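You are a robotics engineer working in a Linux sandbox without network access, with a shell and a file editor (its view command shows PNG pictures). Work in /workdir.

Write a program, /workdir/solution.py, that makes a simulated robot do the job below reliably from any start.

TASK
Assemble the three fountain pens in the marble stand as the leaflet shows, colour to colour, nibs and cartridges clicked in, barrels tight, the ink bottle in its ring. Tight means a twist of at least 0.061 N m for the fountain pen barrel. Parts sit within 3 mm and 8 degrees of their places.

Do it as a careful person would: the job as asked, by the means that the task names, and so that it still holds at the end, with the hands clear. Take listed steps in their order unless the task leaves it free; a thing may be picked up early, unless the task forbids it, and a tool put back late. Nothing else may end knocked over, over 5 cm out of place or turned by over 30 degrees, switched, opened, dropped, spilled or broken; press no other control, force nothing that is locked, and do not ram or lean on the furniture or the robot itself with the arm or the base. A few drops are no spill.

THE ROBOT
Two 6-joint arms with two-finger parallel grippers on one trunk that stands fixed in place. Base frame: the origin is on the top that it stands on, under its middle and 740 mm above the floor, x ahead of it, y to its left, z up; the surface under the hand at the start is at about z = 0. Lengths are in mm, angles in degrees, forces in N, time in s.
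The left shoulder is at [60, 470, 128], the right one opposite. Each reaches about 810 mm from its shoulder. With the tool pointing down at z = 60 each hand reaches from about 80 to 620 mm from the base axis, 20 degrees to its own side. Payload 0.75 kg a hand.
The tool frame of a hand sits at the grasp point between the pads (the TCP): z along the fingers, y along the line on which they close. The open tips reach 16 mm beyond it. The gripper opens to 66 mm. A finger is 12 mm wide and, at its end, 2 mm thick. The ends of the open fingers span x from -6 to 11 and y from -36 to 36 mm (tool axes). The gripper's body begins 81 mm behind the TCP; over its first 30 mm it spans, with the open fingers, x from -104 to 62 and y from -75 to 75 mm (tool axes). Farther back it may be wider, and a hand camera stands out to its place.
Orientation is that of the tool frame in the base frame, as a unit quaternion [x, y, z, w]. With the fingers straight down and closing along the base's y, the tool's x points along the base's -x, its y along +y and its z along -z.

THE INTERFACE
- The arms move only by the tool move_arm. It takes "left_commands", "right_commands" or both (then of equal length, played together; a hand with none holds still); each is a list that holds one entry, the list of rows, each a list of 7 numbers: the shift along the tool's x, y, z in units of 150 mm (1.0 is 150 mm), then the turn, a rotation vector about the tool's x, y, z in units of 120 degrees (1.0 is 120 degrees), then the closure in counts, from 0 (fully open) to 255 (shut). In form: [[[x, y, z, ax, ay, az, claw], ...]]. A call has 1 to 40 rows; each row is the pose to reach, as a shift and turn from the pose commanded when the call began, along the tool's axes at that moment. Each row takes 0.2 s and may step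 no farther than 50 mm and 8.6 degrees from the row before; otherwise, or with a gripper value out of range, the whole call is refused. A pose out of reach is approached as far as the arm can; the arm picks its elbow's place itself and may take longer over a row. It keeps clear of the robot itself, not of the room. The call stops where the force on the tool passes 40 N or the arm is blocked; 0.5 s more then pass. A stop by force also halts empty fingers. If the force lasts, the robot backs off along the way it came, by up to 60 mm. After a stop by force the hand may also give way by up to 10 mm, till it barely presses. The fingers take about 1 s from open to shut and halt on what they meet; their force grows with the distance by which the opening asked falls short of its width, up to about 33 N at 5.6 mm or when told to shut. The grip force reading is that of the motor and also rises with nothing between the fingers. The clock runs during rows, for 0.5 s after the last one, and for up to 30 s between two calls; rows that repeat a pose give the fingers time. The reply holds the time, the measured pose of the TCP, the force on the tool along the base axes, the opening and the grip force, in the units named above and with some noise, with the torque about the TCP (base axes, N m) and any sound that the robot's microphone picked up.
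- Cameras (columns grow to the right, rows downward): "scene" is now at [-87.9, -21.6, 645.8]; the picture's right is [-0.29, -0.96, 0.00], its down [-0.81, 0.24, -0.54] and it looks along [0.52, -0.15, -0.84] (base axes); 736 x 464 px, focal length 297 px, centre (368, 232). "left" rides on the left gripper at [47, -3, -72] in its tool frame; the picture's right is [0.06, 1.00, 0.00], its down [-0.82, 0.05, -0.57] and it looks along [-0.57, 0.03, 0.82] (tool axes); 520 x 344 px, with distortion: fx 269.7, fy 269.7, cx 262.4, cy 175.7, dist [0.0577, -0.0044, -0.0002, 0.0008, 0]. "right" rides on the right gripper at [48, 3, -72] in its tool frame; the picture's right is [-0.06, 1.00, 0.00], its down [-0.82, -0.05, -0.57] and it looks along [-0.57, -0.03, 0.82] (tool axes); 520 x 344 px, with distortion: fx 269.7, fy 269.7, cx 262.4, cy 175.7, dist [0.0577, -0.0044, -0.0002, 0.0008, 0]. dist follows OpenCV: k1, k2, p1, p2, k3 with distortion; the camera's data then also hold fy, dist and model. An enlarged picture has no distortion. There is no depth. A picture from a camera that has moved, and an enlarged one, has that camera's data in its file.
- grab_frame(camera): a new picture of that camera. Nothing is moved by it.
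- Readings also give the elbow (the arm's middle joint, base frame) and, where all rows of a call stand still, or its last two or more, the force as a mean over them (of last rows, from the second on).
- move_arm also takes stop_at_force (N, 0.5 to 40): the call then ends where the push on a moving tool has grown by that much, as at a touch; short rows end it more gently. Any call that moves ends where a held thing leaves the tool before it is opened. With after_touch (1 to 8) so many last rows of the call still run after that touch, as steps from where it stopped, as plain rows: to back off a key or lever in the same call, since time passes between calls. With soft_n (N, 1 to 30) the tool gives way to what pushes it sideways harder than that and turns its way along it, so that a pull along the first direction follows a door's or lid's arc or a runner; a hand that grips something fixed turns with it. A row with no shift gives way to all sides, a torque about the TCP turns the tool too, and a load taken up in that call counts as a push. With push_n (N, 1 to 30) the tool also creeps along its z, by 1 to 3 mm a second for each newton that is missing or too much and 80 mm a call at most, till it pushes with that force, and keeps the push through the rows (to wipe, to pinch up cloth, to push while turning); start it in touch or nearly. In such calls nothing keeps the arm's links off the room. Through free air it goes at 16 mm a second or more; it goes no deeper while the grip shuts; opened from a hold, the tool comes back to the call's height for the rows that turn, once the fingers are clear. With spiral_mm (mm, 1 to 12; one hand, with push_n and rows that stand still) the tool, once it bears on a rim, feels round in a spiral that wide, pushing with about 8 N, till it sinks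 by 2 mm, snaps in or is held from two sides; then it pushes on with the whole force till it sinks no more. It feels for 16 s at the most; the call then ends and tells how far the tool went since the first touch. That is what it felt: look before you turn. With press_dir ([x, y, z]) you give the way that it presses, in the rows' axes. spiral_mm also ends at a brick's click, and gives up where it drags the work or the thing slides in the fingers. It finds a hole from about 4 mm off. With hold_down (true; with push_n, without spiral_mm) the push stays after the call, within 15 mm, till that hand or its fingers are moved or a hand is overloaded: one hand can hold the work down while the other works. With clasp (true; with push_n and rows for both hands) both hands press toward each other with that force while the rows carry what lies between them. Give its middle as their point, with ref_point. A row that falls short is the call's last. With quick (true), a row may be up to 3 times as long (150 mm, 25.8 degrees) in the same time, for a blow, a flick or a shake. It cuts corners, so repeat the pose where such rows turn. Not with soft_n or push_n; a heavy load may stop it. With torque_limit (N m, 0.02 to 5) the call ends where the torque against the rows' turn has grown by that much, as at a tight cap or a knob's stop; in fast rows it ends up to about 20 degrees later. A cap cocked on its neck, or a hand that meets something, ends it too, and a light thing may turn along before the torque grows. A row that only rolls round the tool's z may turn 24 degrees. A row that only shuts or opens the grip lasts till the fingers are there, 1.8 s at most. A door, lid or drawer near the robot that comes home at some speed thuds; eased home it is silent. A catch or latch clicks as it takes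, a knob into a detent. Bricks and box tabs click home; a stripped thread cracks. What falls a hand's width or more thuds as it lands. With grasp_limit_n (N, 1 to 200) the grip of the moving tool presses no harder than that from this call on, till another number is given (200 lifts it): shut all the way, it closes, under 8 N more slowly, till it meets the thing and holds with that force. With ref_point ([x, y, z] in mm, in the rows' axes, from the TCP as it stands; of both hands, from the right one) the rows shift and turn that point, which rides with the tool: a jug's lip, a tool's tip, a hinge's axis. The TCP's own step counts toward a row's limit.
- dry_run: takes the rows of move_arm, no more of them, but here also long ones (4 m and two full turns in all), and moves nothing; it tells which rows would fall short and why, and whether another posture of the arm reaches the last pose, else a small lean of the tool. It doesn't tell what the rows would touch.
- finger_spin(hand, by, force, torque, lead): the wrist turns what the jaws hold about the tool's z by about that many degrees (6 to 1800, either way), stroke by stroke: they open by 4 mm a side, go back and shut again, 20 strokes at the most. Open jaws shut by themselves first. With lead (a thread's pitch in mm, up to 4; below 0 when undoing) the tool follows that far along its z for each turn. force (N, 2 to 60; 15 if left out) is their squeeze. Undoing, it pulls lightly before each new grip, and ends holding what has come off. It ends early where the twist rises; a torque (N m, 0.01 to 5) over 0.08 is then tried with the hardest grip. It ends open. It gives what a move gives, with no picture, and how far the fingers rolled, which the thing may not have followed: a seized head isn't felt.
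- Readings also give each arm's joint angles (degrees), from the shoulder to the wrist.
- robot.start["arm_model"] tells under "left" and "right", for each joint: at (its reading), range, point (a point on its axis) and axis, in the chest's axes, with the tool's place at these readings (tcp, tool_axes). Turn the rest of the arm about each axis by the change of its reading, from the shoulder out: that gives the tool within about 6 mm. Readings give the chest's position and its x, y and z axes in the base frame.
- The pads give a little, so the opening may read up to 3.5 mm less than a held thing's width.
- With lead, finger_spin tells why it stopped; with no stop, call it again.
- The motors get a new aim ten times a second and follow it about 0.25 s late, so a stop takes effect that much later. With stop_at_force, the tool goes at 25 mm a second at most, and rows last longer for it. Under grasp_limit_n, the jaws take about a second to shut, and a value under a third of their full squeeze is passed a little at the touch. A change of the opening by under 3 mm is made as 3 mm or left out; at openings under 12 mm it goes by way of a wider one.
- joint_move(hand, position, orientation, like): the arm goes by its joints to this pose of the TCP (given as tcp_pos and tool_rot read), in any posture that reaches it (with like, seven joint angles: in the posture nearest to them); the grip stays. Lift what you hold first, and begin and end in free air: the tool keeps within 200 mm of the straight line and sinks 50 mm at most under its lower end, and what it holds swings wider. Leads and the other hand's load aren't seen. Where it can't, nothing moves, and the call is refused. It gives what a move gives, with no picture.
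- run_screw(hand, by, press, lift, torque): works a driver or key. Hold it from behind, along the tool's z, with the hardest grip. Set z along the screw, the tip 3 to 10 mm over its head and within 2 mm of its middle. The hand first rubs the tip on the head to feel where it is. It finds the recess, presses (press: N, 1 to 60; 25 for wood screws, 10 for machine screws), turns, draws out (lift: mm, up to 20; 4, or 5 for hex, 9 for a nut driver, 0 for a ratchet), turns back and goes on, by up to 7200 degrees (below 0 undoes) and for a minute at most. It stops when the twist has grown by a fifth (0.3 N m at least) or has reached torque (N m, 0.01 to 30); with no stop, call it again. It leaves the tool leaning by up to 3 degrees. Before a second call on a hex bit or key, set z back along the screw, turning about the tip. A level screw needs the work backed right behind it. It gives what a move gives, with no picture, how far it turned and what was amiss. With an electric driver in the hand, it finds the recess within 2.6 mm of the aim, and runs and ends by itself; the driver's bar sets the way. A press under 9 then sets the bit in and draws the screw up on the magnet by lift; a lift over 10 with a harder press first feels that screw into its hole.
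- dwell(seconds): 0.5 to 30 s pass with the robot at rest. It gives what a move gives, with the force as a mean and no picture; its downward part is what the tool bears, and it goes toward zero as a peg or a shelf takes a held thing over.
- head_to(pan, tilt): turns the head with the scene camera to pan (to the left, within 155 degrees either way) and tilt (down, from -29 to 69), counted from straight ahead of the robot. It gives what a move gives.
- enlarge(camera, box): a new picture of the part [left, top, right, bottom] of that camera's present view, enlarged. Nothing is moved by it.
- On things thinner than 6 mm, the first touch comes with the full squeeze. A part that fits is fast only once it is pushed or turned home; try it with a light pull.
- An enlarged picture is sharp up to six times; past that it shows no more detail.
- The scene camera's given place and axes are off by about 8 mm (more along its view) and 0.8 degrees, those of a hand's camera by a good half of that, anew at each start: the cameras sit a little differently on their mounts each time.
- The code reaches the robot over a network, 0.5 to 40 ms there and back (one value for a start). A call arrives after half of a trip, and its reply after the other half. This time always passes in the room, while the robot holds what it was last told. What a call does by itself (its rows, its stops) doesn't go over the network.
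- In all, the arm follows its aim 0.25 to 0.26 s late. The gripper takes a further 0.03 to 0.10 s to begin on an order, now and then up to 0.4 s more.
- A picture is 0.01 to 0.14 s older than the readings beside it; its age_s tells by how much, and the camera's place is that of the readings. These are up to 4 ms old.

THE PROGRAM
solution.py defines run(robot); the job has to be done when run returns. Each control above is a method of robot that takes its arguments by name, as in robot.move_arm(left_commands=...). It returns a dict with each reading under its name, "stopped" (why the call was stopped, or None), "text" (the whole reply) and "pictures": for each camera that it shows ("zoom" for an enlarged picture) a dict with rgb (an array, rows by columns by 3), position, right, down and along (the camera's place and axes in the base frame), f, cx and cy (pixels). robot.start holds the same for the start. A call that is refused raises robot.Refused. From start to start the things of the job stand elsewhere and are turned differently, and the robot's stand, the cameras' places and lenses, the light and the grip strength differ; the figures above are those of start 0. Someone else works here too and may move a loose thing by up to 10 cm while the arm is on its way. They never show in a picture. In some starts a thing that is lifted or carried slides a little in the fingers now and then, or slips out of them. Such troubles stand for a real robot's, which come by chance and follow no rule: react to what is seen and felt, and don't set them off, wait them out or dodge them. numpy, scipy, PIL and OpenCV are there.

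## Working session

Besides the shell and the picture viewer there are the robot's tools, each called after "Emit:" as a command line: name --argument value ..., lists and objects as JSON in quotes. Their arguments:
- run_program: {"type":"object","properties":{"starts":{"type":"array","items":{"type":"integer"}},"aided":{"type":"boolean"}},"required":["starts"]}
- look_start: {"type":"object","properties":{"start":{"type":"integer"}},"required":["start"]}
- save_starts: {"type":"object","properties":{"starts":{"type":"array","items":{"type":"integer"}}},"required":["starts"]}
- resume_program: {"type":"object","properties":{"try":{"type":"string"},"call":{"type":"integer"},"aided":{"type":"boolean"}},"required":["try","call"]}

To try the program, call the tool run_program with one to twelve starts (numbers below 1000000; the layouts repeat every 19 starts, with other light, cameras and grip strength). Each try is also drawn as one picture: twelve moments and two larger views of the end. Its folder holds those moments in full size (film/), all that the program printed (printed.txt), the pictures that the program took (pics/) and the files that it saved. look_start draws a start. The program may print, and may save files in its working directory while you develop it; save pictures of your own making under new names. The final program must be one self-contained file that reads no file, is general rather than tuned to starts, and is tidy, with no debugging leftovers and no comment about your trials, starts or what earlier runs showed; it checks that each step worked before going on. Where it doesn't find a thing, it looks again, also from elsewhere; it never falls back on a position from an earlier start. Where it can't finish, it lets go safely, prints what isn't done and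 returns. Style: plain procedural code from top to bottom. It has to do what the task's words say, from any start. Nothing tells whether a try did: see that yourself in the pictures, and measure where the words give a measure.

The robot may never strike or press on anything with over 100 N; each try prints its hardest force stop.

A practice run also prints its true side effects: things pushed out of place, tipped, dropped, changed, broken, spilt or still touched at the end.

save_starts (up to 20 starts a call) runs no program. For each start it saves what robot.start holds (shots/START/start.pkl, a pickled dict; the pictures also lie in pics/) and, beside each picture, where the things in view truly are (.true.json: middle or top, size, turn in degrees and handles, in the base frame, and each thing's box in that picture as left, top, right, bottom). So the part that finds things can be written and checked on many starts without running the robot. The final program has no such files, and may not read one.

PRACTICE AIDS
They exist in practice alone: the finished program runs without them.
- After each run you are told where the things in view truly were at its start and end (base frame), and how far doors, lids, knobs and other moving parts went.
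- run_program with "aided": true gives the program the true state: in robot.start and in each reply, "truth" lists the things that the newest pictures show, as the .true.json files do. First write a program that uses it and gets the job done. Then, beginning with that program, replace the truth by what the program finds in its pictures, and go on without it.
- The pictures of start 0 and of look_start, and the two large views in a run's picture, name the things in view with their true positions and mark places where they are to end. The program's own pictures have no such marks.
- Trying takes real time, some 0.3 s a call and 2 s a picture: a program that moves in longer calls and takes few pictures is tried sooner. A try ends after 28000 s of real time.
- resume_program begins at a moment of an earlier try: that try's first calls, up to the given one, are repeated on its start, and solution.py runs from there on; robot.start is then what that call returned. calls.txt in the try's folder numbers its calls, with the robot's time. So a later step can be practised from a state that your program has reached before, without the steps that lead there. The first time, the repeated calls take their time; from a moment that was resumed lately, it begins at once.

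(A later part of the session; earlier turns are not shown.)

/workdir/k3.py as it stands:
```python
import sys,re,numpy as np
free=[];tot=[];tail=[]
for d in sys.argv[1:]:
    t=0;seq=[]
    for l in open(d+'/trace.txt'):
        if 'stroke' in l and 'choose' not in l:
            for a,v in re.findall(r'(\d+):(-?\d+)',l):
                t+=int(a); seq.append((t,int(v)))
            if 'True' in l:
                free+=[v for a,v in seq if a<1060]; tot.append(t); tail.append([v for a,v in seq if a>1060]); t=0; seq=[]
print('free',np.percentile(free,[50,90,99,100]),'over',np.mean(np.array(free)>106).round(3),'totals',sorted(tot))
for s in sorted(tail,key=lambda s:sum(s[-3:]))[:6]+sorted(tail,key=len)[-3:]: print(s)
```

Emit:
run_program --starts '[89,90,91,92,93,94,95,96,97,98,99,106]' --aided false

```text
start 89: the program ran to its end; ended at 1471 s after 856 calls; force stops 0; side effects: none; picture: runs/040_start89/film.png
truly, at the start (base frame, mm): marble pen stand middle [28.0, -204.0, 24.0], turned -81.0 degrees; fountain pen cap middle [505.0, 180.0, 29.0], turned 24.0 degrees; fountain pen cap middle [281.0, -127.0, 29.0], turned -62.0 degrees; fountain pen cap middle [255.0, 25.0, 29.0], turned -19.0 degrees; ink bottle middle [269.0, -39.0, 27.0], turned 45.0 degrees; nib section middle [267.0, 175.0, 44.0], turned 77.0 degrees; ink cartridge middle [269.0, -318.0, 37.0], turned 103.0 degrees; fountain pen barrel middle [314.0, -261.0, 57.0], turned 103.0 degrees; nib section middle [287.0, 263.0, 44.0], turned 77.0 degrees; ink cartridge middle [258.0, -274.0, 37.0], turned 103.0 degrees; fountain pen barrel middle [324.0, -305.0, 57.0], turned 103.0 degrees; nib section middle [277.0, 219.0, 44.0], turned 77.0 degrees; ink cartridge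 middle [248.0, -230.0, 37.0], turned 103.0 degrees; fountain pen barrel middle [303.0, -217.0, 57.0], turned 103.0 degrees; letter block middle [313.0, 515.0, 21.0], turned -90.0 degrees; thumb nut middle [405.0, 540.0, 7.0], turned 90.0 degrees
truly, at the end (base frame, mm): marble pen stand middle [28.0, -204.0, 24.0], turned -81.0 degrees; fountain pen cap middle [21.0, -124.0, 53.0], turned -85.0 degrees; fountain pen cap middle [29.0, -176.0, 53.0], turned -81.0 degrees; fountain pen cap middle [38.0, -227.0, 53.0], turned 36.0 degrees; ink bottle middle [42.0, -285.0, 51.0], turned 113.0 degrees; fountain pen barrel middle [21.0, -124.0, 131.0], turned 4.0 degrees; fountain pen barrel middle [29.0, -176.0, 131.0], turned 83.0 degrees; fountain pen barrel middle [38.0, -227.0, 131.0], turned 64.0 degrees; letter block middle [247.0, 465.0, 21.0], turned -90.0 degrees; letter block middle [247.0, 515.0, 21.0], turned -90.0 degrees; letter block middle [313.0, 515.0, 21.0], turned -90.0 degrees; blue type tray middle [280.0, 490.0, 6.0], turned -90.0 degrees; thumb nut middle [405.0, 540.0, 7.0], turned 90.0 degrees; cartridge holder middle [287.0, -268.0, 16.0], turned -77.0 degrees; nib holder middle [248.0, 226.0, 27.0], turned -103.0 degrees; header stamp block middle [265.0, 720.0, 32.0], turned -90.0 degrees
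red nib: the right arm has no clear way
yellow cartridge: it did not click in
yellow cartridge: it has swung in the fingers
The three pens and the bottle are in the stand.

start 90: the program ran to its end; ended at 1304 s after 768 calls; force stops 0; side effects: none; picture: runs/040_start90/film.png
truly, at the start (base frame, mm): marble pen stand middle [190.0, -10.0, 24.0], turned 21.0 degrees; fountain pen cap middle [172.0, 265.0, 29.0], turned -178.0 degrees; fountain pen cap middle [306.0, 356.0, 29.0], turned 78.0 degrees; fountain pen cap middle [112.0, 165.0, 29.0], turned -62.0 degrees; ink bottle middle [365.0, -297.0, 27.0], turned 157.0 degrees; nib section middle [327.0, 159.0, 44.0], turned 77.0 degrees; ink cartridge middle [143.0, -260.0, 37.0], turned 110.0 degrees; fountain pen barrel middle [181.0, -198.0, 57.0], turned 110.0 degrees; nib section middle [348.0, 246.0, 44.0], turned 77.0 degrees; ink cartridge middle [127.0, -218.0, 37.0], turned 110.0 degrees; fountain pen barrel middle [196.0, -240.0, 57.0], turned 110.0 degrees; nib section middle [338.0, 203.0, 44.0], turned 77.0 degrees; ink cartridge middle [112.0, -176.0, 37.0], turned 110.0 degrees; fountain pen barrel middle [165.0, -156.0, 57.0], turned 110.0 degrees; letter block middle [313.0, 565.0, 21.0], turned -90.0 degrees; thumb nut middle [405.0, 590.0, 7.0], turned 90.0 degrees
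truly, at the end (base frame, mm): marble pen stand middle [190.0, -10.0, 24.0], turned 21.0 degrees; fountain pen cap middle [113.0, -33.0, 53.0], turned 136.0 degrees; fountain pen cap middle [162.0, -14.0, 53.0], turned 76.0 degrees; fountain pen cap middle [210.0, 4.0, 53.0], turned -43.0 degrees; ink bottle middle [267.0, 20.0, 51.0], turned -121.0 degrees; fountain pen barrel middle [113.0, -33.0, 131.0], turned 67.0 degrees; fountain pen barrel middle [162.0, -14.0, 131.0], turned 128.0 degrees; fountain pen barrel middle [210.0, 4.0, 131.0], turned -37.0 degrees; letter block middle [247.0, 515.0, 21.0], turned -90.0 degrees; letter block middle [247.0, 565.0, 21.0], turned -90.0 degrees; letter block middle [313.0, 565.0, 21.0], turned -90.0 degrees; blue type tray middle [280.0, 540.0, 6.0], turned -90.0 degrees; thumb nut middle [405.0, 590.0, 7.0], turned 90.0 degrees; cartridge holder middle [155.0, -208.0, 16.0], turned -70.0 degrees; nib holder middle [308.0, 209.0, 27.0], turned -103.0 degrees; header stamp block middle [265.0, 770.0, 32.0], turned -90.0 degrees
The three pens and the bottle are in the stand.

start 91: the program ran to its end; ended at 1362 s after 771 calls; force stops 0; side effects: none; picture: runs/040_start91/film.png
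truly, at the start (base frame, mm): marble pen stand middle [251.0, 15.0, 24.0], turned -87.0 degrees; fountain pen cap middle [186.0, 258.0, 29.0], turned 16.0 degrees; fountain pen cap middle [362.0, 346.0, 29.0], turned -79.0 degrees; fountain pen cap middle [337.0, 119.0, 29.0], turned 76.0 degrees; ink bottle middle [379.0, 40.0, 27.0], turned 33.0 degrees; nib section middle [375.0, 190.0, 44.0], turned 91.0 degrees; ink cartridge middle [288.0, -308.0, 37.0], turned 98.0 degrees; fountain pen barrel middle [338.0, -255.0, 57.0], turned 98.0 degrees; nib section middle [373.0, 280.0, 44.0], turned 91.0 degrees; ink cartridge middle [282.0, -263.0, 37.0], turned 98.0 degrees; fountain pen barrel middle [344.0, -300.0, 57.0], turned 98.0 degrees; nib section middle [374.0, 235.0, 44.0], turned 91.0 degrees; ink cartridge middle [275.0, -218.0, 37.0], turned 98.0 degrees; fountain pen barrel middle [332.0, -210.0, 57.0], turned 98.0 degrees; letter block middle [313.0, 565.0, 21.0], turned -90.0 degrees; thumb nut middle [405.0, 590.0, 7.0], turned 90.0 degrees
truly, at the end (base frame, mm): marble pen stand middle [251.0, 15.0, 24.0], turned -87.0 degrees; fountain pen cap middle [252.0, 95.0, 53.0], turned -91.0 degrees; fountain pen cap middle [255.0, 43.0, 53.0], turned 150.0 degrees; fountain pen cap middle [259.0, -9.0, 53.0], turned -31.0 degrees; ink bottle middle [256.0, -66.0, 51.0], turned 36.0 degrees; fountain pen barrel middle [252.0, 95.0, 131.0], turned 142.0 degrees; nib section middle [256.0, 43.0, 72.0], turned 46.0 degrees; fountain pen barrel middle [256.0, 43.0, 131.0], turned 144.0 degrees; fountain pen barrel middle [259.0, -9.0, 131.0], turned -54.0 degrees; letter block middle [247.0, 515.0, 21.0], turned -90.0 degrees; letter block middle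 [247.0, 565.0, 21.0], turned -90.0 degrees; letter block middle [313.0, 565.0, 21.0], turned -90.0 degrees; blue type tray middle [280.0, 540.0, 6.0], turned -90.0 degrees; thumb nut middle [405.0, 590.0, 7.0], turned 90.0 degrees; cartridge holder middle [309.0, -261.0, 16.0], turned -82.0 degrees; nib holder middle [344.0, 234.0, 27.0], turned -89.0 degrees
The three pens and the bottle are in the stand.

start 92: the program ran to its end; ended at 1383 s after 781 calls; force stops 0; side effects: none; picture: runs/040_start92/film.png
truly, at the start (base frame, mm): marble pen stand middle [181.0, 20.0, 24.0], turned -122.0 degrees; fountain pen cap middle [81.0, 253.0, 29.0], turned -112.0 degrees; fountain pen cap middle [307.0, 45.0, 29.0], turned 143.0 degrees; fountain pen cap middle [391.0, 144.0, 29.0], turned -38.0 degrees; ink bottle middle [396.0, -117.0, 27.0], turned 42.0 degrees; nib section middle [277.0, 236.0, 44.0], turned 95.0 degrees; ink cartridge middle [284.0, -314.0, 37.0], turned 124.0 degrees; fountain pen barrel middle [306.0, -245.0, 57.0], turned 124.0 degrees; nib section middle [270.0, 326.0, 44.0], turned 95.0 degrees; ink cartridge middle [258.0, -277.0, 37.0], turned 124.0 degrees; fountain pen barrel middle [331.0, -282.0, 57.0], turned 124.0 degrees; nib section middle [274.0, 281.0, 44.0], turned 95.0 degrees; ink cartridge middle [233.0, -240.0, 37.0], turned 124.0 degrees; fountain pen barrel middle [280.0, -208.0, 57.0], turned 124.0 degrees; fountain pen leaflet middle [594.0, 17.0, 133.0], turned -98.0 degrees; cartridge holder middle [283.0, -260.0, 16.0], turned -56.0 degrees
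truly, at the end (base frame, mm): marble pen stand middle [181.0, 20.0, 24.0], turned -122.0 degrees; fountain pen cap middle [228.0, 84.0, 53.0], turned 118.0 degrees; fountain pen cap middle [201.0, 40.0, 53.0], turned -7.0 degrees; fountain pen cap middle [173.0, -4.0, 53.0], turned 173.0 degrees; ink bottle middle [138.0, -49.0, 51.0], turned 86.0 degrees; fountain pen barrel middle [228.0, 84.0, 131.0], turned -147.0 degrees; fountain pen barrel middle [201.0, 40.0, 131.0], turned 148.0 degrees; fountain pen barrel middle [173.0, -4.0, 131.0], turned 57.0 degrees; letter block middle [247.0, 515.0, 21.0], turned -90.0 degrees; letter block middle [247.0, 565.0, 21.0], turned -90.0 degrees; letter block middle [313.0, 565.0, 21.0], turned -90.0 degrees; blue type tray middle [280.0, 540.0, 6.0], turned -90.0 degrees; nib holder middle [244.0, 279.0, 27.0], turned -85.0 degrees; cartridge holder middle [282.0, -261.0, 16.0], turned -56.0 degrees; thumb nut middle [405.0, 590.0, 7.0], turned 90.0 degrees; header stamp block middle [265.0, 770.0, 32.0], turned -90.0 degrees
The three pens and the bottle are in the stand.

start 93: the program ran to its end; ended at 1411 s after 780 calls; force stops 0; side effects: none; picture: runs/040_start93/film.png
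truly, at the start (base frame, mm): marble pen stand middle [273.0, -28.0, 24.0], turned -86.0 degrees; fountain pen cap middle [366.0, 125.0, 29.0], turned -40.0 degrees; fountain pen cap middle [142.0, -68.0, 29.0], turned 151.0 degrees; fountain pen cap middle [85.0, -81.0, 29.0], turned 59.0 degrees; ink bottle middle [75.0, -197.0, 27.0], turned -33.0 degrees; nib section middle [259.0, 162.0, 44.0], turned 105.0 degrees; fountain pen barrel middle [291.0, -259.0, 57.0], turned 89.0 degrees; nib section middle [236.0, 249.0, 44.0], turned 105.0 degrees; fountain pen barrel middle [290.0, -304.0, 57.0], turned 89.0 degrees; nib section middle [248.0, 205.0, 44.0], turned 105.0 degrees; fountain pen barrel middle [292.0, -214.0, 57.0], turned 89.0 degrees; letter block middle [313.0, 515.0, 21.0], turned -90.0 degrees; thumb nut middle [405.0, 540.0, 7.0], turned 90.0 degrees; blue type tray middle [280.0, 490.0, 6.0], turned -90.0 degrees; letter block middle [247.0, 465.0, 21.0], turned -90.0 degrees; letter block middle [247.0, 515.0, 21.0], turned -90.0 degrees
truly, at the end (base frame, mm): marble pen stand middle [272.0, -28.0, 24.0], turned -86.0 degrees; fountain pen cap middle [272.0, 53.0, 53.0], turned -147.0 degrees; fountain pen cap middle [276.0, 1.0, 53.0], turned 90.0 degrees; fountain pen cap middle [280.0, -51.0, 53.0], turned 30.0 degrees; ink bottle middle [279.0, -109.0, 51.0], turned 61.0 degrees; fountain pen barrel middle [272.0, 53.0, 131.0], turned 80.0 degrees; fountain pen barrel middle [276.0, 1.0, 131.0], turned -1.0 degrees; fountain pen barrel middle [280.0, -51.0, 131.0], turned 59.0 degrees; letter block middle [247.0, 465.0, 21.0], turned -90.0 degrees; letter block middle [247.0, 515.0, 21.0], turned -90.0 degrees; letter block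 middle [313.0, 515.0, 21.0], turned -90.0 degrees; blue type tray middle [280.0, 490.0, 6.0], turned -90.0 degrees; thumb nut middle [405.0, 540.0, 7.0], turned 90.0 degrees; cartridge holder middle [263.0, -260.0, 16.0], turned -91.0 degrees; header stamp block middle [265.0, 720.0, 32.0], turned -90.0 degrees; clamp frame middle [370.0, 720.0, 18.0], turned -90.0 degrees
The three pens and the bottle are in the stand.

start 94: the program ran to its end; ended at 1309 s after 772 calls; force stops 0; side effects: none; picture: runs/040_start94/film.png
truly, at the start (base frame, mm): marble pen stand middle [275.0, -27.0, 24.0], turned -86.0 degrees; fountain pen cap middle [220.0, 325.0, 29.0], turned -63.0 degrees; fountain pen cap middle [94.0, -52.0, 29.0], turned 180.0 degrees; fountain pen cap middle [378.0, 2.0, 29.0], turned -44.0 degrees; ink bottle middle [388.0, -113.0, 27.0], turned 1.0 degrees; nib section middle [123.0, 135.0, 44.0], turned 56.0 degrees; ink cartridge middle [294.0, -284.0, 37.0], turned 65.0 degrees; fountain pen barrel middle [365.0, -267.0, 57.0], turned 65.0 degrees; nib section middle [173.0, 209.0, 44.0], turned 56.0 degrees; ink cartridge middle [313.0, -243.0, 37.0], turned 65.0 degrees; fountain pen barrel middle [346.0, -308.0, 57.0], turned 65.0 degrees; nib section middle [148.0, 172.0, 44.0], turned 56.0 degrees; ink cartridge middle [333.0, -202.0, 37.0], turned 65.0 degrees; fountain pen barrel middle [384.0, -227.0, 57.0], turned 65.0 degrees; letter block middle [313.0, 515.0, 21.0], turned -90.0 degrees; thumb nut middle [405.0, 540.0, 7.0], turned 90.0 degrees
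truly, at the end (base frame, mm): marble pen stand middle [275.0, -27.0, 24.0], turned -86.0 degrees; fountain pen cap middle [275.0, 54.0, 53.0], turned -150.0 degrees; fountain pen cap middle [279.0, 2.0, 53.0], turned 90.0 degrees; fountain pen cap middle [283.0, -50.0, 53.0], turned -90.0 degrees; ink bottle middle [282.0, -108.0, 51.0], turned 7.0 degrees; fountain pen barrel middle [275.0, 54.0, 131.0], turned 80.0 degrees; fountain pen barrel middle [279.0, 2.0, 131.0], turned -22.0 degrees; fountain pen barrel middle [283.0, -50.0, 131.0], turned 35.0 degrees; letter block middle [247.0, 465.0, 21.0], turned -90.0 degrees; letter block middle [247.0, 515.0, 21.0], turned -90.0 degrees; letter block middle [313.0, 515.0, 21.0], turned -90.0 degrees; blue type tray middle [280.0, 490.0, 6.0], turned -90.0 degrees; thumb nut middle [405.0, 540.0, 7.0], turned 90.0 degrees; cartridge holder middle [340.0, -256.0, 16.0], turned -115.0 degrees; header stamp block middle [265.0, 720.0, 32.0], turned -90.0 degrees; clamp frame middle [370.0, 720.0, 18.0], turned -90.0 degrees
The three pens and the bottle are in the stand.

start 95: the program ran to its end; ended at 1376 s after 769 calls; force stops 0; side effects: none; picture: runs/040_start95/film.png
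truly, at the start (base frame, mm): marble pen stand middle [226.0, -106.0, 24.0], turned 169.0 degrees; fountain pen cap middle [418.0, 46.0, 29.0], turned -61.0 degrees; fountain pen cap middle [136.0, 99.0, 29.0], turned -67.0 degrees; fountain pen cap middle [102.0, 194.0, 29.0], turned -6.0 degrees; ink bottle middle [392.0, -366.0, 27.0], turned -49.0 degrees; nib section middle [404.0, 182.0, 44.0], turned 109.0 degrees; ink cartridge middle [119.0, -323.0, 37.0], turned 105.0 degrees; fountain pen barrel middle [163.0, -265.0, 57.0], turned 105.0 degrees; nib section middle [374.0, 266.0, 44.0], turned 109.0 degrees; ink cartridge middle [108.0, -279.0, 37.0], turned 105.0 degrees; fountain pen barrel middle [174.0, -308.0, 57.0], turned 105.0 degrees; nib section middle [389.0, 224.0, 44.0], turned 109.0 degrees; ink cartridge middle [96.0, -236.0, 37.0], turned 105.0 degrees; fountain pen barrel middle [151.0, -221.0, 57.0], turned 105.0 degrees; letter block middle [313.0, 515.0, 21.0], turned -90.0 degrees; thumb nut middle [405.0, 540.0, 7.0], turned 90.0 degrees
truly, at the end (base frame, mm): marble pen stand middle [226.0, -106.0, 24.0], turned 169.0 degrees; fountain pen cap middle [304.0, -126.0, 53.0], turned -132.0 degrees; fountain pen cap middle [253.0, -117.0, 53.0], turned 167.0 degrees; fountain pen cap middle [202.0, -107.0, 53.0], turned -132.0 degrees; ink bottle middle [146.0, -91.0, 51.0], turned -120.0 degrees; fountain pen barrel middle [304.0, -126.0, 131.0], turned 107.0 degrees; fountain pen barrel middle [253.0, -117.0, 131.0], turned -29.0 degrees; fountain pen barrel middle [202.0, -107.0, 131.0], turned -28.0 degrees; letter block middle [247.0, 465.0, 21.0], turned -90.0 degrees; letter block middle [247.0, 515.0, 21.0], turned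 -90.0 degrees; letter block middle [313.0, 515.0, 21.0], turned -90.0 degrees; blue type tray middle [280.0, 490.0, 6.0], turned -90.0 degrees; thumb nut middle [405.0, 540.0, 7.0], turned 90.0 degrees; cartridge holder middle [136.0, -272.0, 16.0], turned -75.0 degrees; header stamp block middle [265.0, 720.0, 32.0], turned -90.0 degrees; clamp frame middle [370.0, 720.0, 18.0], turned -90.0 degrees
The three pens and the bottle are in the stand.

start 96: the program ran to its end; ended at 1402 s after 800 calls; force stops 0; side effects: none; picture: runs/040_start96/film.png
truly, at the start (base frame, mm): marble pen stand middle [294.0, -30.0, 24.0], turned -89.0 degrees; fountain pen cap middle [152.0, 173.0, 29.0], turned -117.0 degrees; fountain pen cap middle [168.0, -119.0, 29.0], turned -53.0 degrees; fountain pen cap middle [83.0, 0.0, 29.0], turned 92.0 degrees; ink bottle middle [430.0, -2.0, 27.0], turned -28.0 degrees; nib section middle [323.0, 185.0, 44.0], turned 80.0 degrees; ink cartridge middle [86.0, -274.0, 37.0], turned 85.0 degrees; fountain pen barrel middle [147.0, -235.0, 57.0], turned 85.0 degrees; nib section middle [339.0, 273.0, 44.0], turned 80.0 degrees; ink cartridge middle [90.0, -229.0, 37.0], turned 85.0 degrees; fountain pen barrel middle [142.0, -280.0, 57.0], turned 85.0 degrees; nib section middle [331.0, 229.0, 44.0], turned 80.0 degrees; ink cartridge middle [94.0, -185.0, 37.0], turned 85.0 degrees; fountain pen barrel middle [151.0, -190.0, 57.0], turned 85.0 degrees; letter block middle [313.0, 515.0, 21.0], turned -90.0 degrees; thumb nut middle [405.0, 540.0, 7.0], turned 90.0 degrees
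truly, at the end (base frame, mm): marble pen stand middle [294.0, -30.0, 24.0], turned -89.0 degrees; fountain pen cap middle [298.0, 50.0, 53.0], turned 153.0 degrees; fountain pen cap middle [299.0, -2.0, 53.0], turned -154.0 degrees; fountain pen cap middle [300.0, -54.0, 53.0], turned 26.0 degrees; ink bottle middle [296.0, -112.0, 51.0], turned -11.0 degrees; nib section middle [298.0, 50.0, 72.0], turned 23.0 degrees; fountain pen barrel middle [298.0, 50.0, 131.0], turned -153.0 degrees; fountain pen barrel middle [299.0, -2.0, 131.0], turned 141.0 degrees; fountain pen barrel middle [300.0, -54.0, 131.0], turned 51.0 degrees; letter block middle [247.0, 465.0, 21.0], turned -90.0 degrees; letter block middle [247.0, 515.0, 21.0], turned -90.0 degrees; letter block middle [313.0, 515.0, 21.0], turned -90.0 degrees; blue type tray middle [280.0, 490.0, 6.0], turned -90.0 degrees; thumb nut middle [405.0, 540.0, 7.0], turned 90.0 degrees; header stamp block middle [265.0, 720.0, 32.0], turned -90.0 degrees; nib holder middle [301.0, 235.0, 27.0], turned -100.0 degrees
The three pens and the bottle are in the stand.

start 97: the program ran to its end; ended at 1342 s after 765 calls; force stops 0; side effects: none; picture: runs/040_start97/film.png
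truly, at the start (base frame, mm): marble pen stand middle [157.0, -54.0, 24.0], turned -90.0 degrees; fountain pen cap middle [306.0, 256.0, 29.0], turned 126.0 degrees; fountain pen cap middle [262.0, 6.0, 29.0], turned 84.0 degrees; fountain pen cap middle [305.0, -33.0, 29.0], turned -174.0 degrees; ink bottle middle [342.0, -93.0, 27.0], turned -5.0 degrees; nib section middle [298.0, 91.0, 44.0], turned 84.0 degrees; ink cartridge middle [173.0, -345.0, 37.0], turned 113.0 degrees; fountain pen barrel middle [208.0, -282.0, 57.0], turned 113.0 degrees; nib section middle [308.0, 181.0, 44.0], turned 84.0 degrees; fountain pen barrel middle [225.0, -323.0, 57.0], turned 113.0 degrees; nib section middle [303.0, 136.0, 44.0], turned 84.0 degrees; fountain pen barrel middle [191.0, -240.0, 57.0], turned 113.0 degrees; letter block middle [313.0, 515.0, 21.0], turned -90.0 degrees; thumb nut middle [405.0, 540.0, 7.0], turned 90.0 degrees; blue type tray middle [280.0, 490.0, 6.0], turned -90.0 degrees; letter block middle [247.0, 465.0, 21.0], turned -90.0 degrees
truly, at the end (base frame, mm): marble pen stand middle [157.0, -53.0, 24.0], turned -90.0 degrees; fountain pen cap middle [163.0, 27.0, 53.0], turned 25.0 degrees; fountain pen cap middle [163.0, -25.0, 53.0], turned -32.0 degrees; fountain pen cap middle [163.0, -77.0, 53.0], turned 85.0 degrees; ink bottle middle [157.0, -135.0, 51.0], turned 99.0 degrees; fountain pen barrel middle [163.0, 26.0, 131.0], turned -170.0 degrees; fountain pen barrel middle [163.0, -25.0, 131.0], turned 20.0 degrees; fountain pen barrel middle [163.0, -78.0, 131.0], turned 17.0 degrees; letter block middle [247.0, 465.0, 21.0], turned -90.0 degrees; letter block middle [247.0, 515.0, 21.0], turned -90.0 degrees; letter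 block middle [313.0, 515.0, 21.0], turned -90.0 degrees; blue type tray middle [280.0, 490.0, 6.0], turned -90.0 degrees; cartridge holder middle [183.0, -292.0, 16.0], turned -67.0 degrees; thumb nut middle [405.0, 540.0, 7.0], turned 90.0 degrees; header stamp block middle [265.0, 720.0, 32.0], turned -90.0 degrees; clamp frame middle [370.0, 720.0, 18.0], turned -90.0 degrees
The three pens and the bottle are in the stand.

start 98: the program ran to its end; ended at 1355 s after 766 calls; force stops 0; side effects: none; picture: runs/040_start98/film.png
truly, at the start (base frame, mm): marble pen stand middle [317.0, -51.0, 24.0], turned 116.0 degrees; fountain pen cap middle [126.0, -17.0, 29.0], turned 93.0 degrees; fountain pen cap middle [107.0, -77.0, 29.0], turned -153.0 degrees; fountain pen cap middle [197.0, 18.0, 29.0], turned -129.0 degrees; ink bottle middle [363.0, -310.0, 27.0], turned 50.0 degrees; nib section middle [183.0, 155.0, 44.0], turned 96.0 degrees; ink cartridge middle [225.0, -310.0, 37.0], turned 90.0 degrees; fountain pen barrel middle [282.0, -265.0, 57.0], turned 90.0 degrees; nib section middle [174.0, 245.0, 44.0], turned 96.0 degrees; ink cartridge middle [225.0, -265.0, 37.0], turned 90.0 degrees; fountain pen barrel middle [282.0, -310.0, 57.0], turned 90.0 degrees; nib section middle [179.0, 200.0, 44.0], turned 96.0 degrees; fountain pen barrel middle [282.0, -220.0, 57.0], turned 90.0 degrees; letter block middle [313.0, 515.0, 21.0], turned -90.0 degrees; thumb nut middle [405.0, 540.0, 7.0], turned 90.0 degrees; blue type tray middle [280.0, 490.0, 6.0], turned -90.0 degrees
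truly, at the end (base frame, mm): marble pen stand middle [317.0, -51.0, 24.0], turned 116.0 degrees; fountain pen cap middle [347.0, -126.0, 53.0], turned -126.0 degrees; fountain pen cap middle [324.0, -79.0, 53.0], turned -67.0 degrees; fountain pen cap middle [301.0, -32.0, 53.0], turned -9.0 degrees; ink bottle middle [281.0, 23.0, 51.0], turned -46.0 degrees; fountain pen barrel middle [347.0, -126.0, 131.0], turned -156.0 degrees; fountain pen barrel middle [324.0, -79.0, 131.0], turned -158.0 degrees; fountain pen barrel middle [301.0, -32.0, 131.0], turned 141.0 degrees; letter block middle [247.0, 465.0, 21.0], turned -90.0 degrees; letter block middle [247.0, 515.0, 21.0], turned -90.0 degrees; letter block middle [313.0, 515.0, 21.0], turned -90.0 degrees; blue type tray middle [280.0, 490.0, 6.0], turned -90.0 degrees; thumb nut middle [405.0, 540.0, 7.0], turned 90.0 degrees; cartridge holder middle [255.0, -266.0, 16.0], turned -90.0 degrees; header stamp block middle [265.0, 720.0, 32.0], turned -90.0 degrees; nib holder middle [149.0, 197.0, 27.0], turned -84.0 degrees
The three pens and the bottle are in the stand.

start 99: the program ran to its end; ended at 1366 s after 798 calls; force stops 0; side effects: none; picture: runs/040_start99/film.png
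truly, at the start (base frame, mm): marble pen stand middle [249.0, -51.0, 24.0], turned -76.0 degrees; fountain pen cap middle [420.0, 187.0, 29.0], turned 98.0 degrees; fountain pen cap middle [374.0, -113.0, 29.0], turned 140.0 degrees; fountain pen cap middle [327.0, 163.0, 29.0], turned -118.0 degrees; ink bottle middle [82.0, -39.0, 27.0], turned -5.0 degrees; nib section middle [184.0, 138.0, 44.0], turned 85.0 degrees; ink cartridge middle [266.0, -309.0, 37.0], turned 74.0 degrees; fountain pen barrel middle [333.0, -281.0, 57.0], turned 74.0 degrees; nib section middle [193.0, 228.0, 44.0], turned 85.0 degrees; ink cartridge middle [278.0, -265.0, 37.0], turned 74.0 degrees; fountain pen barrel middle [320.0, -324.0, 57.0], turned 74.0 degrees; nib section middle [189.0, 183.0, 44.0], turned 85.0 degrees; ink cartridge middle [290.0, -222.0, 37.0], turned 74.0 degrees; fountain pen barrel middle [345.0, -238.0, 57.0], turned 74.0 degrees; letter block middle [313.0, 515.0, 21.0], turned -90.0 degrees; thumb nut middle [405.0, 540.0, 7.0], turned 90.0 degrees
truly, at the end (base frame, mm): marble pen stand middle [249.0, -51.0, 24.0], turned -76.0 degrees; fountain pen cap middle [236.0, 29.0, 53.0], turned -21.0 degrees; fountain pen cap middle [248.0, -22.0, 53.0], turned 39.0 degrees; fountain pen cap middle [260.0, -72.0, 53.0], turned 161.0 degrees; ink bottle middle [268.0, -129.0, 51.0], turned -27.0 degrees; fountain pen barrel middle [236.0, 29.0, 131.0], turned 17.0 degrees; fountain pen barrel middle [248.0, -22.0, 131.0], turned -7.0 degrees; fountain pen barrel middle [261.0, -72.0, 131.0], turned -5.0 degrees; letter block middle [247.0, 465.0, 21.0], turned -90.0 degrees; letter block middle [247.0, 515.0, 21.0], turned -90.0 degrees; letter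 block middle [313.0, 515.0, 21.0], turned -90.0 degrees; blue type tray middle [280.0, 490.0, 6.0], turned -90.0 degrees; thumb nut middle [405.0, 540.0, 7.0], turned 90.0 degrees; cartridge holder middle [307.0, -274.0, 16.0], turned -106.0 degrees; header stamp block middle [265.0, 720.0, 32.0], turned -90.0 degrees; clamp frame middle [370.0, 720.0, 18.0], turned -90.0 degrees
The three pens and the bottle are in the stand.

start 106: the program ran to its end; ended at 1395 s after 822 calls; force stops 0; side effects: none; picture: runs/040_start106/film.png
truly, at the start (base frame, mm): marble pen stand middle [256.0, -27.0, 24.0], turned 174.0 degrees; fountain pen cap middle [220.0, -150.0, 29.0], turned -180.0 degrees; fountain pen cap middle [65.0, 97.0, 29.0], turned -160.0 degrees; fountain pen cap middle [368.0, -133.0, 29.0], turned -156.0 degrees; ink bottle middle [366.0, 149.0, 27.0], turned 146.0 degrees; nib section middle [245.0, 92.0, 44.0], turned 70.0 degrees; ink cartridge middle [206.0, -399.0, 37.0], turned 80.0 degrees; fountain pen barrel middle [270.0, -365.0, 57.0], turned 80.0 degrees; nib section middle [275.0, 177.0, 44.0], turned 70.0 degrees; ink cartridge middle [214.0, -355.0, 37.0], turned 80.0 degrees; fountain pen barrel middle [262.0, -409.0, 57.0], turned 80.0 degrees; nib section middle [260.0, 135.0, 44.0], turned 70.0 degrees; ink cartridge middle [222.0, -311.0, 37.0], turned 80.0 degrees; fountain pen barrel middle [278.0, -321.0, 57.0], turned 80.0 degrees; thumb nut middle [405.0, 490.0, 7.0], turned 90.0 degrees; letter block middle [313.0, 465.0, 21.0], turned -90.0 degrees
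truly, at the end (base frame, mm): marble pen stand middle [256.0, -27.0, 24.0], turned 174.0 degrees; fountain pen cap middle [231.0, -30.0, 53.0], turned -10.0 degrees; ink bottle middle [174.0, -20.0, 51.0], turned 111.0 degrees; fountain pen barrel middle [335.0, -40.0, 131.0], turned -110.0 degrees; fountain pen barrel middle [283.0, -35.0, 131.0], turned -94.0 degrees; fountain pen barrel middle [231.0, -30.0, 131.0], turned -113.0 degrees; letter block middle [247.0, 465.0, 21.0], turned -90.0 degrees; letter block middle [247.0, 415.0, 21.0], turned -90.0 degrees; letter block middle [313.0, 465.0, 21.0], turned -90.0 degrees; blue type tray middle [280.0, 440.0, 6.0], turned -90.0 degrees; cartridge holder middle [243.0, -361.0, 16.0], turned -100.0 degrees; thumb nut middle [405.0, 490.0, 7.0], turned 90.0 degrees; header stamp block middle [265.0, 670.0, 32.0], turned -90.0 degrees; clamp frame middle [370.0, 670.0, 18.0], turned -90.0 degrees; frame rest middle [370.0, 670.0, 7.0], turned -90.0 degrees
The three pens and the bottle are in the stand.
```

```bash
cd /workdir; cp -r src src_ctx8; cat tr.sh; grep -n "SETBACK\|did not\|swung\|no clear" runs/040_start89/trace.txt | head; python3 k3.py runs/040_start* | tail -15
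```

```text
#!/bin/sh
# compact view of a trace: tr.sh RUN from to [width]
awk -F'[][]' -v a=${2:-0} -v b=${3:-99999} '$2>=a && $2<=b' "$1/trace.txt" | grep -v -e saved -e "misses" | sed -e 's/np.float64//g' -e 's/  */ /g' -e 's/\[ /[/g' -e 's/ \]/]/g' | cut -c1-${4:-150}
66:[185] PRINT red nib: the right arm has no clear way
150:[418] PRINT yellow cartridge: it did not click in
154:[442] PRINT yellow cartridge: it has swung in the fingers
free [ 45.    72.    92.48 116.  ] over 0.002 totals [1125, 1125, 1125, 1125, 1125, 1125, 1125, 1125, 1125, 1125, 1125, 1125, 1125, 1125, 1125, 1125, 1125, 1125, 1125, 1125, 1125, 1135, 1135, 1135, 1135, 1135, 1135, 1135, 1135, 1135, 1135, 1135, 1135, 1135, 1140, 1170]
[17, 34, 17, 31, 109, 139, 145, 158]
[34, 32, 129, 121, 135, 196]
[43, 82, 163, 165, 176, 128]
[7, 47, 71, 130, 143, 146, 181]
[51, 81, 109, 126, 156, 196]
[19, 43, 116, 133, 197, 154]
[7, 47, 71, 130, 143, 146, 181]
[17, 34, 17, 31, 109, 139, 145, 158]
[35, 6, 14, 47, 4, 85, 53, 107, 187, 196, 177]
```

```bash
cd /workdir; sed -n 60,171p src/dbg.py | cut -c1-260
```

```text
def look_at_load(cell, arm, *a, **k):
    t = DBG['thing'] = arm['load']; g = t['grip']
    try: return _look_at_load(cell, arm, *a, **k)
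    finally: say('  load #%d m%.2f tip moved %s turn %s' % (DBG['m'], DBG['last']['match'], (t['grip'] - g)[:3, 3], to_twist(t['grip'] @ inv(g))[3:]), true_of(t, tool_pose(cell, arm) @ t['grip']))
def state(cell, arm):
    r = cell['now']; h = arm['name']; return 'F %s w %.1f g %.0f' % (np.array(r[h + '_force']), r[h + '_width'], r[h + '_grasp_force'])
def traced(name, after=None, before=None):
    f = globals()[name]
    def g(*a, **k):
        if before: say(name, before(*a, **k))
        r = f(*a, **k)
        if after: say('  ' + name, after(r, *a, **k))
        return r
    globals()[name] = g
def at_seat(cell, arm, seat): return '%s %s' % (to_twist(inv(seat) @ tool_pose(cell, arm) @ arm['load']['grip']), state(cell, arm))
_persist = persist
def persist(cell, name, step, *a):
    if DBG.get('skip'):
        if name.replace(' ', '_') != DBG['skip']: return True
        DBG['skip'] = None
    if a: save(name.replace(' ', '_')); say('===', name, 't=%.0f real %.0f' % (cell['now']['clock'], time.time() - DBG['t0']))
    if a and not cell['missing']: plan_trouble(cell, a[0])
    r = _persist(cell, name, step, *a)
    if not r and CONF.get('stop'): raise SystemError('gave up')
    return r
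CONF = eval(open('/workdir/conf.txt').read())
def plan_trouble(cell, part):
    rng = np.random.default_rng([int(1000 * abs(cell['first_pictures']['scene']['position'][0])), CONF.get('seed', 0), len(part['kind']), part['colour']])
    DBG['drop'] = None
    if rng.random() < CONF.get('drop', {}).get(part['kind'], 0):
        DBG['drop'] = ('creep', rng.integers(0, 14)) if rng.random() < CONF.get('creep', 0.25) else ('travel', rng.random() ** 1.5)
    if rng.random() < CONF.get('move', {}).get(part['kind'], 0):
        d = turn(z=rng.random() * 360)[:2, 0] * rng.uniform(30, 100); say('BELIEF MOVED', d); seen_at(cell, part, shift(*d) @ part['pose'])
_follow = follow
def follow(cell, arm, path, settle=0):
    d = DBG.get('drop'); load = arm['load']
    if d and load and d[0] == 'creep' and DBG.get('creeping'): DBG['drop'] = 'creep', d[1] - 1
    if d and load and (settle and d[0] == 'travel' or d[0] == 'creep' and DBG.get('creeping') and d[1] <= 0):
        k = int(d[1] * (len(path) - 1)) if settle else 0; DBG['drop'] = None
        if k: _follow(cell, arm, path[:k])
        say('DROP', name_of(load), d, 'at', (tool_pose(cell, arm) @ load['grip'])[:3, 3])
        arm['load'] = None; arm['claw'] = int(255 * (1 - (load['width'] + 8) / 66)); _follow(cell, arm, path[k:k + 4], 2); set_jaws(cell, arm, 0); arm['load'] = load
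        raise Setback('dropped on purpose')
    _follow(cell, arm, path, settle)
_creep = creep
def creep(*a):
    DBG['creeping'] = True
    try: return _creep(*a)
    finally: DBG['creeping'] = False
def truths(thing):
    T = DBG['truth'] or []; T = T['things'] if isinstance(T, dict) else T
    return [t for t in T if {'cap': 'pen cap'}.get(thing['kind'], thing['kind']) in t['name']]
_sightings = sightings
def sightings(picture, part, postures, solids):
    t0 = time.time(); r = _sightings(picture, part, postures, solids)
    if len(postures) > 2 or len(postures) > 1 and r:
        cv2.imwrite('search_%d.jpg' % DBG['n'], np.clip(picture['rgb'], 0, 255).astype(np.uint8)[:, :, ::-1])
        pickle.dump(dict(shots=DBG['pics'][-1], pose=picture['pose'], part={**part, 'on': None}, solids=solids, truth=DBG['truth']), open('search_%d.pkl' % DBG['n'], 'wb'))
        say('  sightings %.0fs' % (time.time() - t0), *['%.2f %s %s |' % (s, apply(p, (0, 0, part['length'] / 2)), 'head %d' % heading_of(p[:3, 2]) if lean_of(p) > 30 else 'up') for s, p, _ in r[:3]])
        say('  truth', *[(t['centre'], t['tilt'], t['yaw']) for t in truths(part) if t['tilt'] > 5])
    return r
_find_again = find_again
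def find_again(cell, thing):
    save('again_%d' % DBG['n']); return _find_again(cell, thing)
traced('set_down', lambda r, cell, arm: '%s' % cell['missing']['pose'][:3, 3], lambda *a: '')
traced('side_view', lambda r, cell, arm, target, hover: 'off %s worth %.0f' % ((r - hover)[:3, 3], _view_of(cell, arm, target, r)))
_view_of = view_of
traced('plan_grasp', lambda r, cell, part, arms: '%s around %d tilt %d cost %.1f' % (r[0]['name'], r[1], r[2], choose_grasp(cell, part, [r[0]], obstacles(cell, part))[0]))
traced('calibrate', lambda r, cell, arm: '%s error %s mount %s' % (arm['name'], arm['error'], to_twist(inv(arm['stated_mount']) @ arm['mount'])))
_lack = lack
def lack(*a):
    r = _lack(*a); DBG.setdefault('lacks', []).append(r); return r
def lacks():
    L = DBG.pop('lacks', []); return ' '.join('%.1f,%.1f,%.0f' % tuple(v) for v in L[:-1])
traced('creep', lambda r, *a: 'left %.1f: %s' % (r, lacks()))
traced('lower', lambda r, cell, arm, seat, *a: at_seat(cell, arm, seat))
traced('push', lambda r, cell, arm, seat, force: '%d N ' % force + at_seat(cell, arm, seat))
traced('choose_stroke', lambda r, *a: r and (r[0]['name'], r[1], r[2][-1] - r[2][0]))
_twist = twist
def twist(*a):
    r = _twist(*a); DBG.setdefault('tw', []).append('%d:%d' % (5 * len(a[2]), 1000 * r)); return r
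traced('stroke', lambda r, cell, arm, barrel, path: '%s %s z %.1f %s' % (r, ' '.join(DBG.pop('tw')), tool_pose(cell, arm)[2, 3], state(cell, arm)))
_routes = routes
def routes(arm, start, goal):
    for k, p in enumerate(_routes(arm, start, goal)):
        DBG['route'] = k; yield p
_travel = travel
def travel(cell, arm, goal):
    try: return _travel(cell, arm, goal)
    finally:
        if DBG['route'] > 60: say('  travel tried', DBG['route'] + 1, 'to', goal[:3, 3])
_ls = least_squares
def least_squares(*a, **k):
    r = _ls(*a, **k); say('    misses', np.abs(r.fun[10:]).reshape(-1, 6).max(1)); return r
_new_cell = new_cell
def new_cell(robot):
    if robot.start['clock'] > 1:
        name, DBG['skip'] = (open('/workdir/resume.txt').read().split() + [None])[:2]
        cell = {**pickle.load(open('/workdir/' + name, 'rb')), 'robot': robot, 'now': robot.start}
        DBG['skip'] = DBG['skip'] or name.split('cell_')[1][:-4]
        DBG['cell'] = cell
    else: DBG['cell'] = _new_cell(robot)
    return DBG['cell']
_print = print
def print(*a, **k):
    _print(*a, **k)
    if 'file' not in k: say('PRINT', *a)
_run = run
def run(robot):
    try: _run(Spy(robot))
    except Exception: print(traceback.format_exc()[-400:]); say(traceback.format_exc())
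    finally: pickle.dump(DBG['log'], open('log.pkl', 'wb')); save('end'); say('end real %.0f' % (time.time() - DBG['t0']))
```

```bash
cd /workdir; ./tr.sh runs/040_start89 385 490 230; echo; ./tr.sh runs/040_start89 160 200 200
```

```text
[387] look #53 yellow cartridge m0.94 L63 moved [-0.7 0.1 0.4] lean [0.6 0.2] yaw 0.1 
[387] plan_grasp right around 0 tilt -15 cost 1.0
[391] look #54 yellow cartridge m0.98 L65 moved [0.1 0. -0.] lean [0.7 0.2] yaw 0.1 
[397] creep left 0.1: -0.5,-1.4,-1 -0.1,-0.2,-1 0.2,0.4,0 0.0,0.1,1 0.9,-0.6,0
[399] side_view off [0. 0. 4.] worth 244
[402] look #55 yellow cap m0.86 L218 moved [0.8 -0.3 0.2] lean [0.3 0.4] yaw 0.2 
[403] load #56 m0.91 tip moved [0.1 -0. 0.] turn [0. -0.7 -0.] 
[413] creep left 4.1: 0.9,-2.0,-1 -2.2,-0.7,-0 -0.8,0.6,0 1.3,0.5,0 2.0,-0.9,-3 1.8,-3.0,-5 -3.5,-3.9,-3 -5.9,-4.0,-4 -7.1,-5.4,-4
[413] lower [-8.7 -1.9 1.1 -1.4 1.6 -1.5] F [7.9 5.7 18.3] w 6.2 g 27
[414] push 8 N [-9.3 0.7 0.4 -0.4 1.5 -0.8] F [3. -1.5 11.] w 6.2 g 26
[415] push 12 N [-11.2 2. 0.2 -0.1 2.1 -0.3] F [4.5 -1.7 15.7] w 6.2 g 27
[416] push 16 N [-11.7 2.6 -0.3 0.2 2.3 -0.5] F [4. 1.5 21.1] w 6.2 g 28
[417] push 20 N [-13.4 2.9 -0.8 0.4 2.8 -0.] F [2.8 2.7 24.4] w 6.2 g 27
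[418] push 25 N [-15.9 3.8 -1.8 0.7 3.5 0.4] F [2.7 2.4 29.5] w 6.2 g 27
[418] PRINT yellow cartridge: it did not click in
[424] side_view off [0. 0. 4.] worth 264
[427] look #57 yellow cap m0.93 L239 moved [-0.5 0.5 0.5] lean [0.1 0.3] yaw 0.0 
[442] load #65 m0.98 tip moved [-29.8 -0. -16.4] turn [0.1 -68.3 -0.1] 
[442] PRINT yellow cartridge: it has swung in the fingers
[448] side_view off [-16. 0. 4.] worth 191
[450] look #66 yellow cap m0.89 L151 moved [0.2 0.3 1.2] lean [0.4 0.3] yaw -0.2 
[451] load #67 m0.99 tip moved [-0. -0. 0.] turn [0. 0. 0.] 
[460] heard: snap
[461] creep left 2.3: -0.4,-0.9,0 -0.7,-1.9,-0 -0.1,0.2,1 -0.3,0.5,-0 -0.3,0.4,-0 0.6,-0.4,-2 1.6,-1.0,-2 0.2,-0.5,0 0.2,-0.6,-2
[461] lower [0.1 0.7 -0.7 0.6 -0. -0.] F [0.5 2.6 15.8] w 6.2 g 27
[465] look #68 yellow cartridge m0.91 L65 moved [0.5 -0.4 0.3] lean [0.4 -0.3] yaw -0.2 
[465] === red barrel t=753 real 635
[465] plan_grasp right around 60 tilt 0 cost 0.0
[469] look #69 red barrel m0.98 L82 moved [1. 0.6 0.] lean [0.1 -0.] yaw -0.2 
[469] plan_grasp right around 60 tilt 0 cost 0.0
[473] look #70 red barrel m0.94 L84 moved [0.1 0.1 -0.4] lean [0.2 0.1] yaw -0.0 
[479] creep left 0.6: 0.3,0.3,-0 -0.1,-0.5,-0 -0.6,-0.1,-1 -0.9,0.1,0 -0.1,-1.3,-1
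[481] side_view off [-11.3 -11.3 4.] worth 203
[483] look #71 red cap m0.84 L233 moved [-0.1 -0.7 0.4] lean [0.1 0.1] yaw 0.3 
[484] load #72 m0.93 tip moved [-1.2 -0.9 -0.9] turn [1. -0.6 -0.2] 

[164] creep left 2.9: 0.2,-1.4,-1 -0.0,-0.6,0 0.6,-0.2,0 -1.2,-0.1,0 1.2,-0.1,-1 0.3,-0.0,-0 -0.0,0.1,1 -0.4,0.1,-0 -0.3,0.3,0 -0.5,-0.2,-0 -0.3,-0.2,-1 -0.2,0.1,-0 -0.2,-0.1,-3
[164] lower [0.2 -0.1 -0.1 0.2 -0.2 -0.1] F [-0.1 0.1 17.8] w 15.6 g 28
[168] look #27 yellow cap m0.95 L165 moved [-1. -0.2 -0.1] lean [0.4 0.3] yaw -0.1 
[168] === red nib t=289 real 328
[168] plan_grasp right around 75 tilt -30 cost 4.5
[172] look #28 red nib m0.84 L139 moved [-10.3 4.5 -2.] lean [0.3 0.1] yaw -0.0 
[172] plan_grasp right around 225 tilt 54 cost 5.1
[177] look #29 red nib m0.86 L147 moved [1. 0.1 0.1] lean [-0.1 -0.1] yaw -0.2 
[183] creep left -0.7: 0.8,0.4,0 0.2,0.9,1 1.4,-1.3,-1 -0.9,0.1,-1 0.4,-0.3,1
[185] side_view off [0. 0. 4.] worth 162
[185] PRINT red nib: the right arm has no clear way
[191] side_view off [0. 0. 4.] worth 174
[194] look #30 red cap m0.91 L138 moved [-0.7 0.9 0.1] lean [0.2 0.1] yaw -0.0 
[195] load #31 m0.94 tip moved [0.4 -0.1 -0.7] turn [0. -0.4 0.1] 
```

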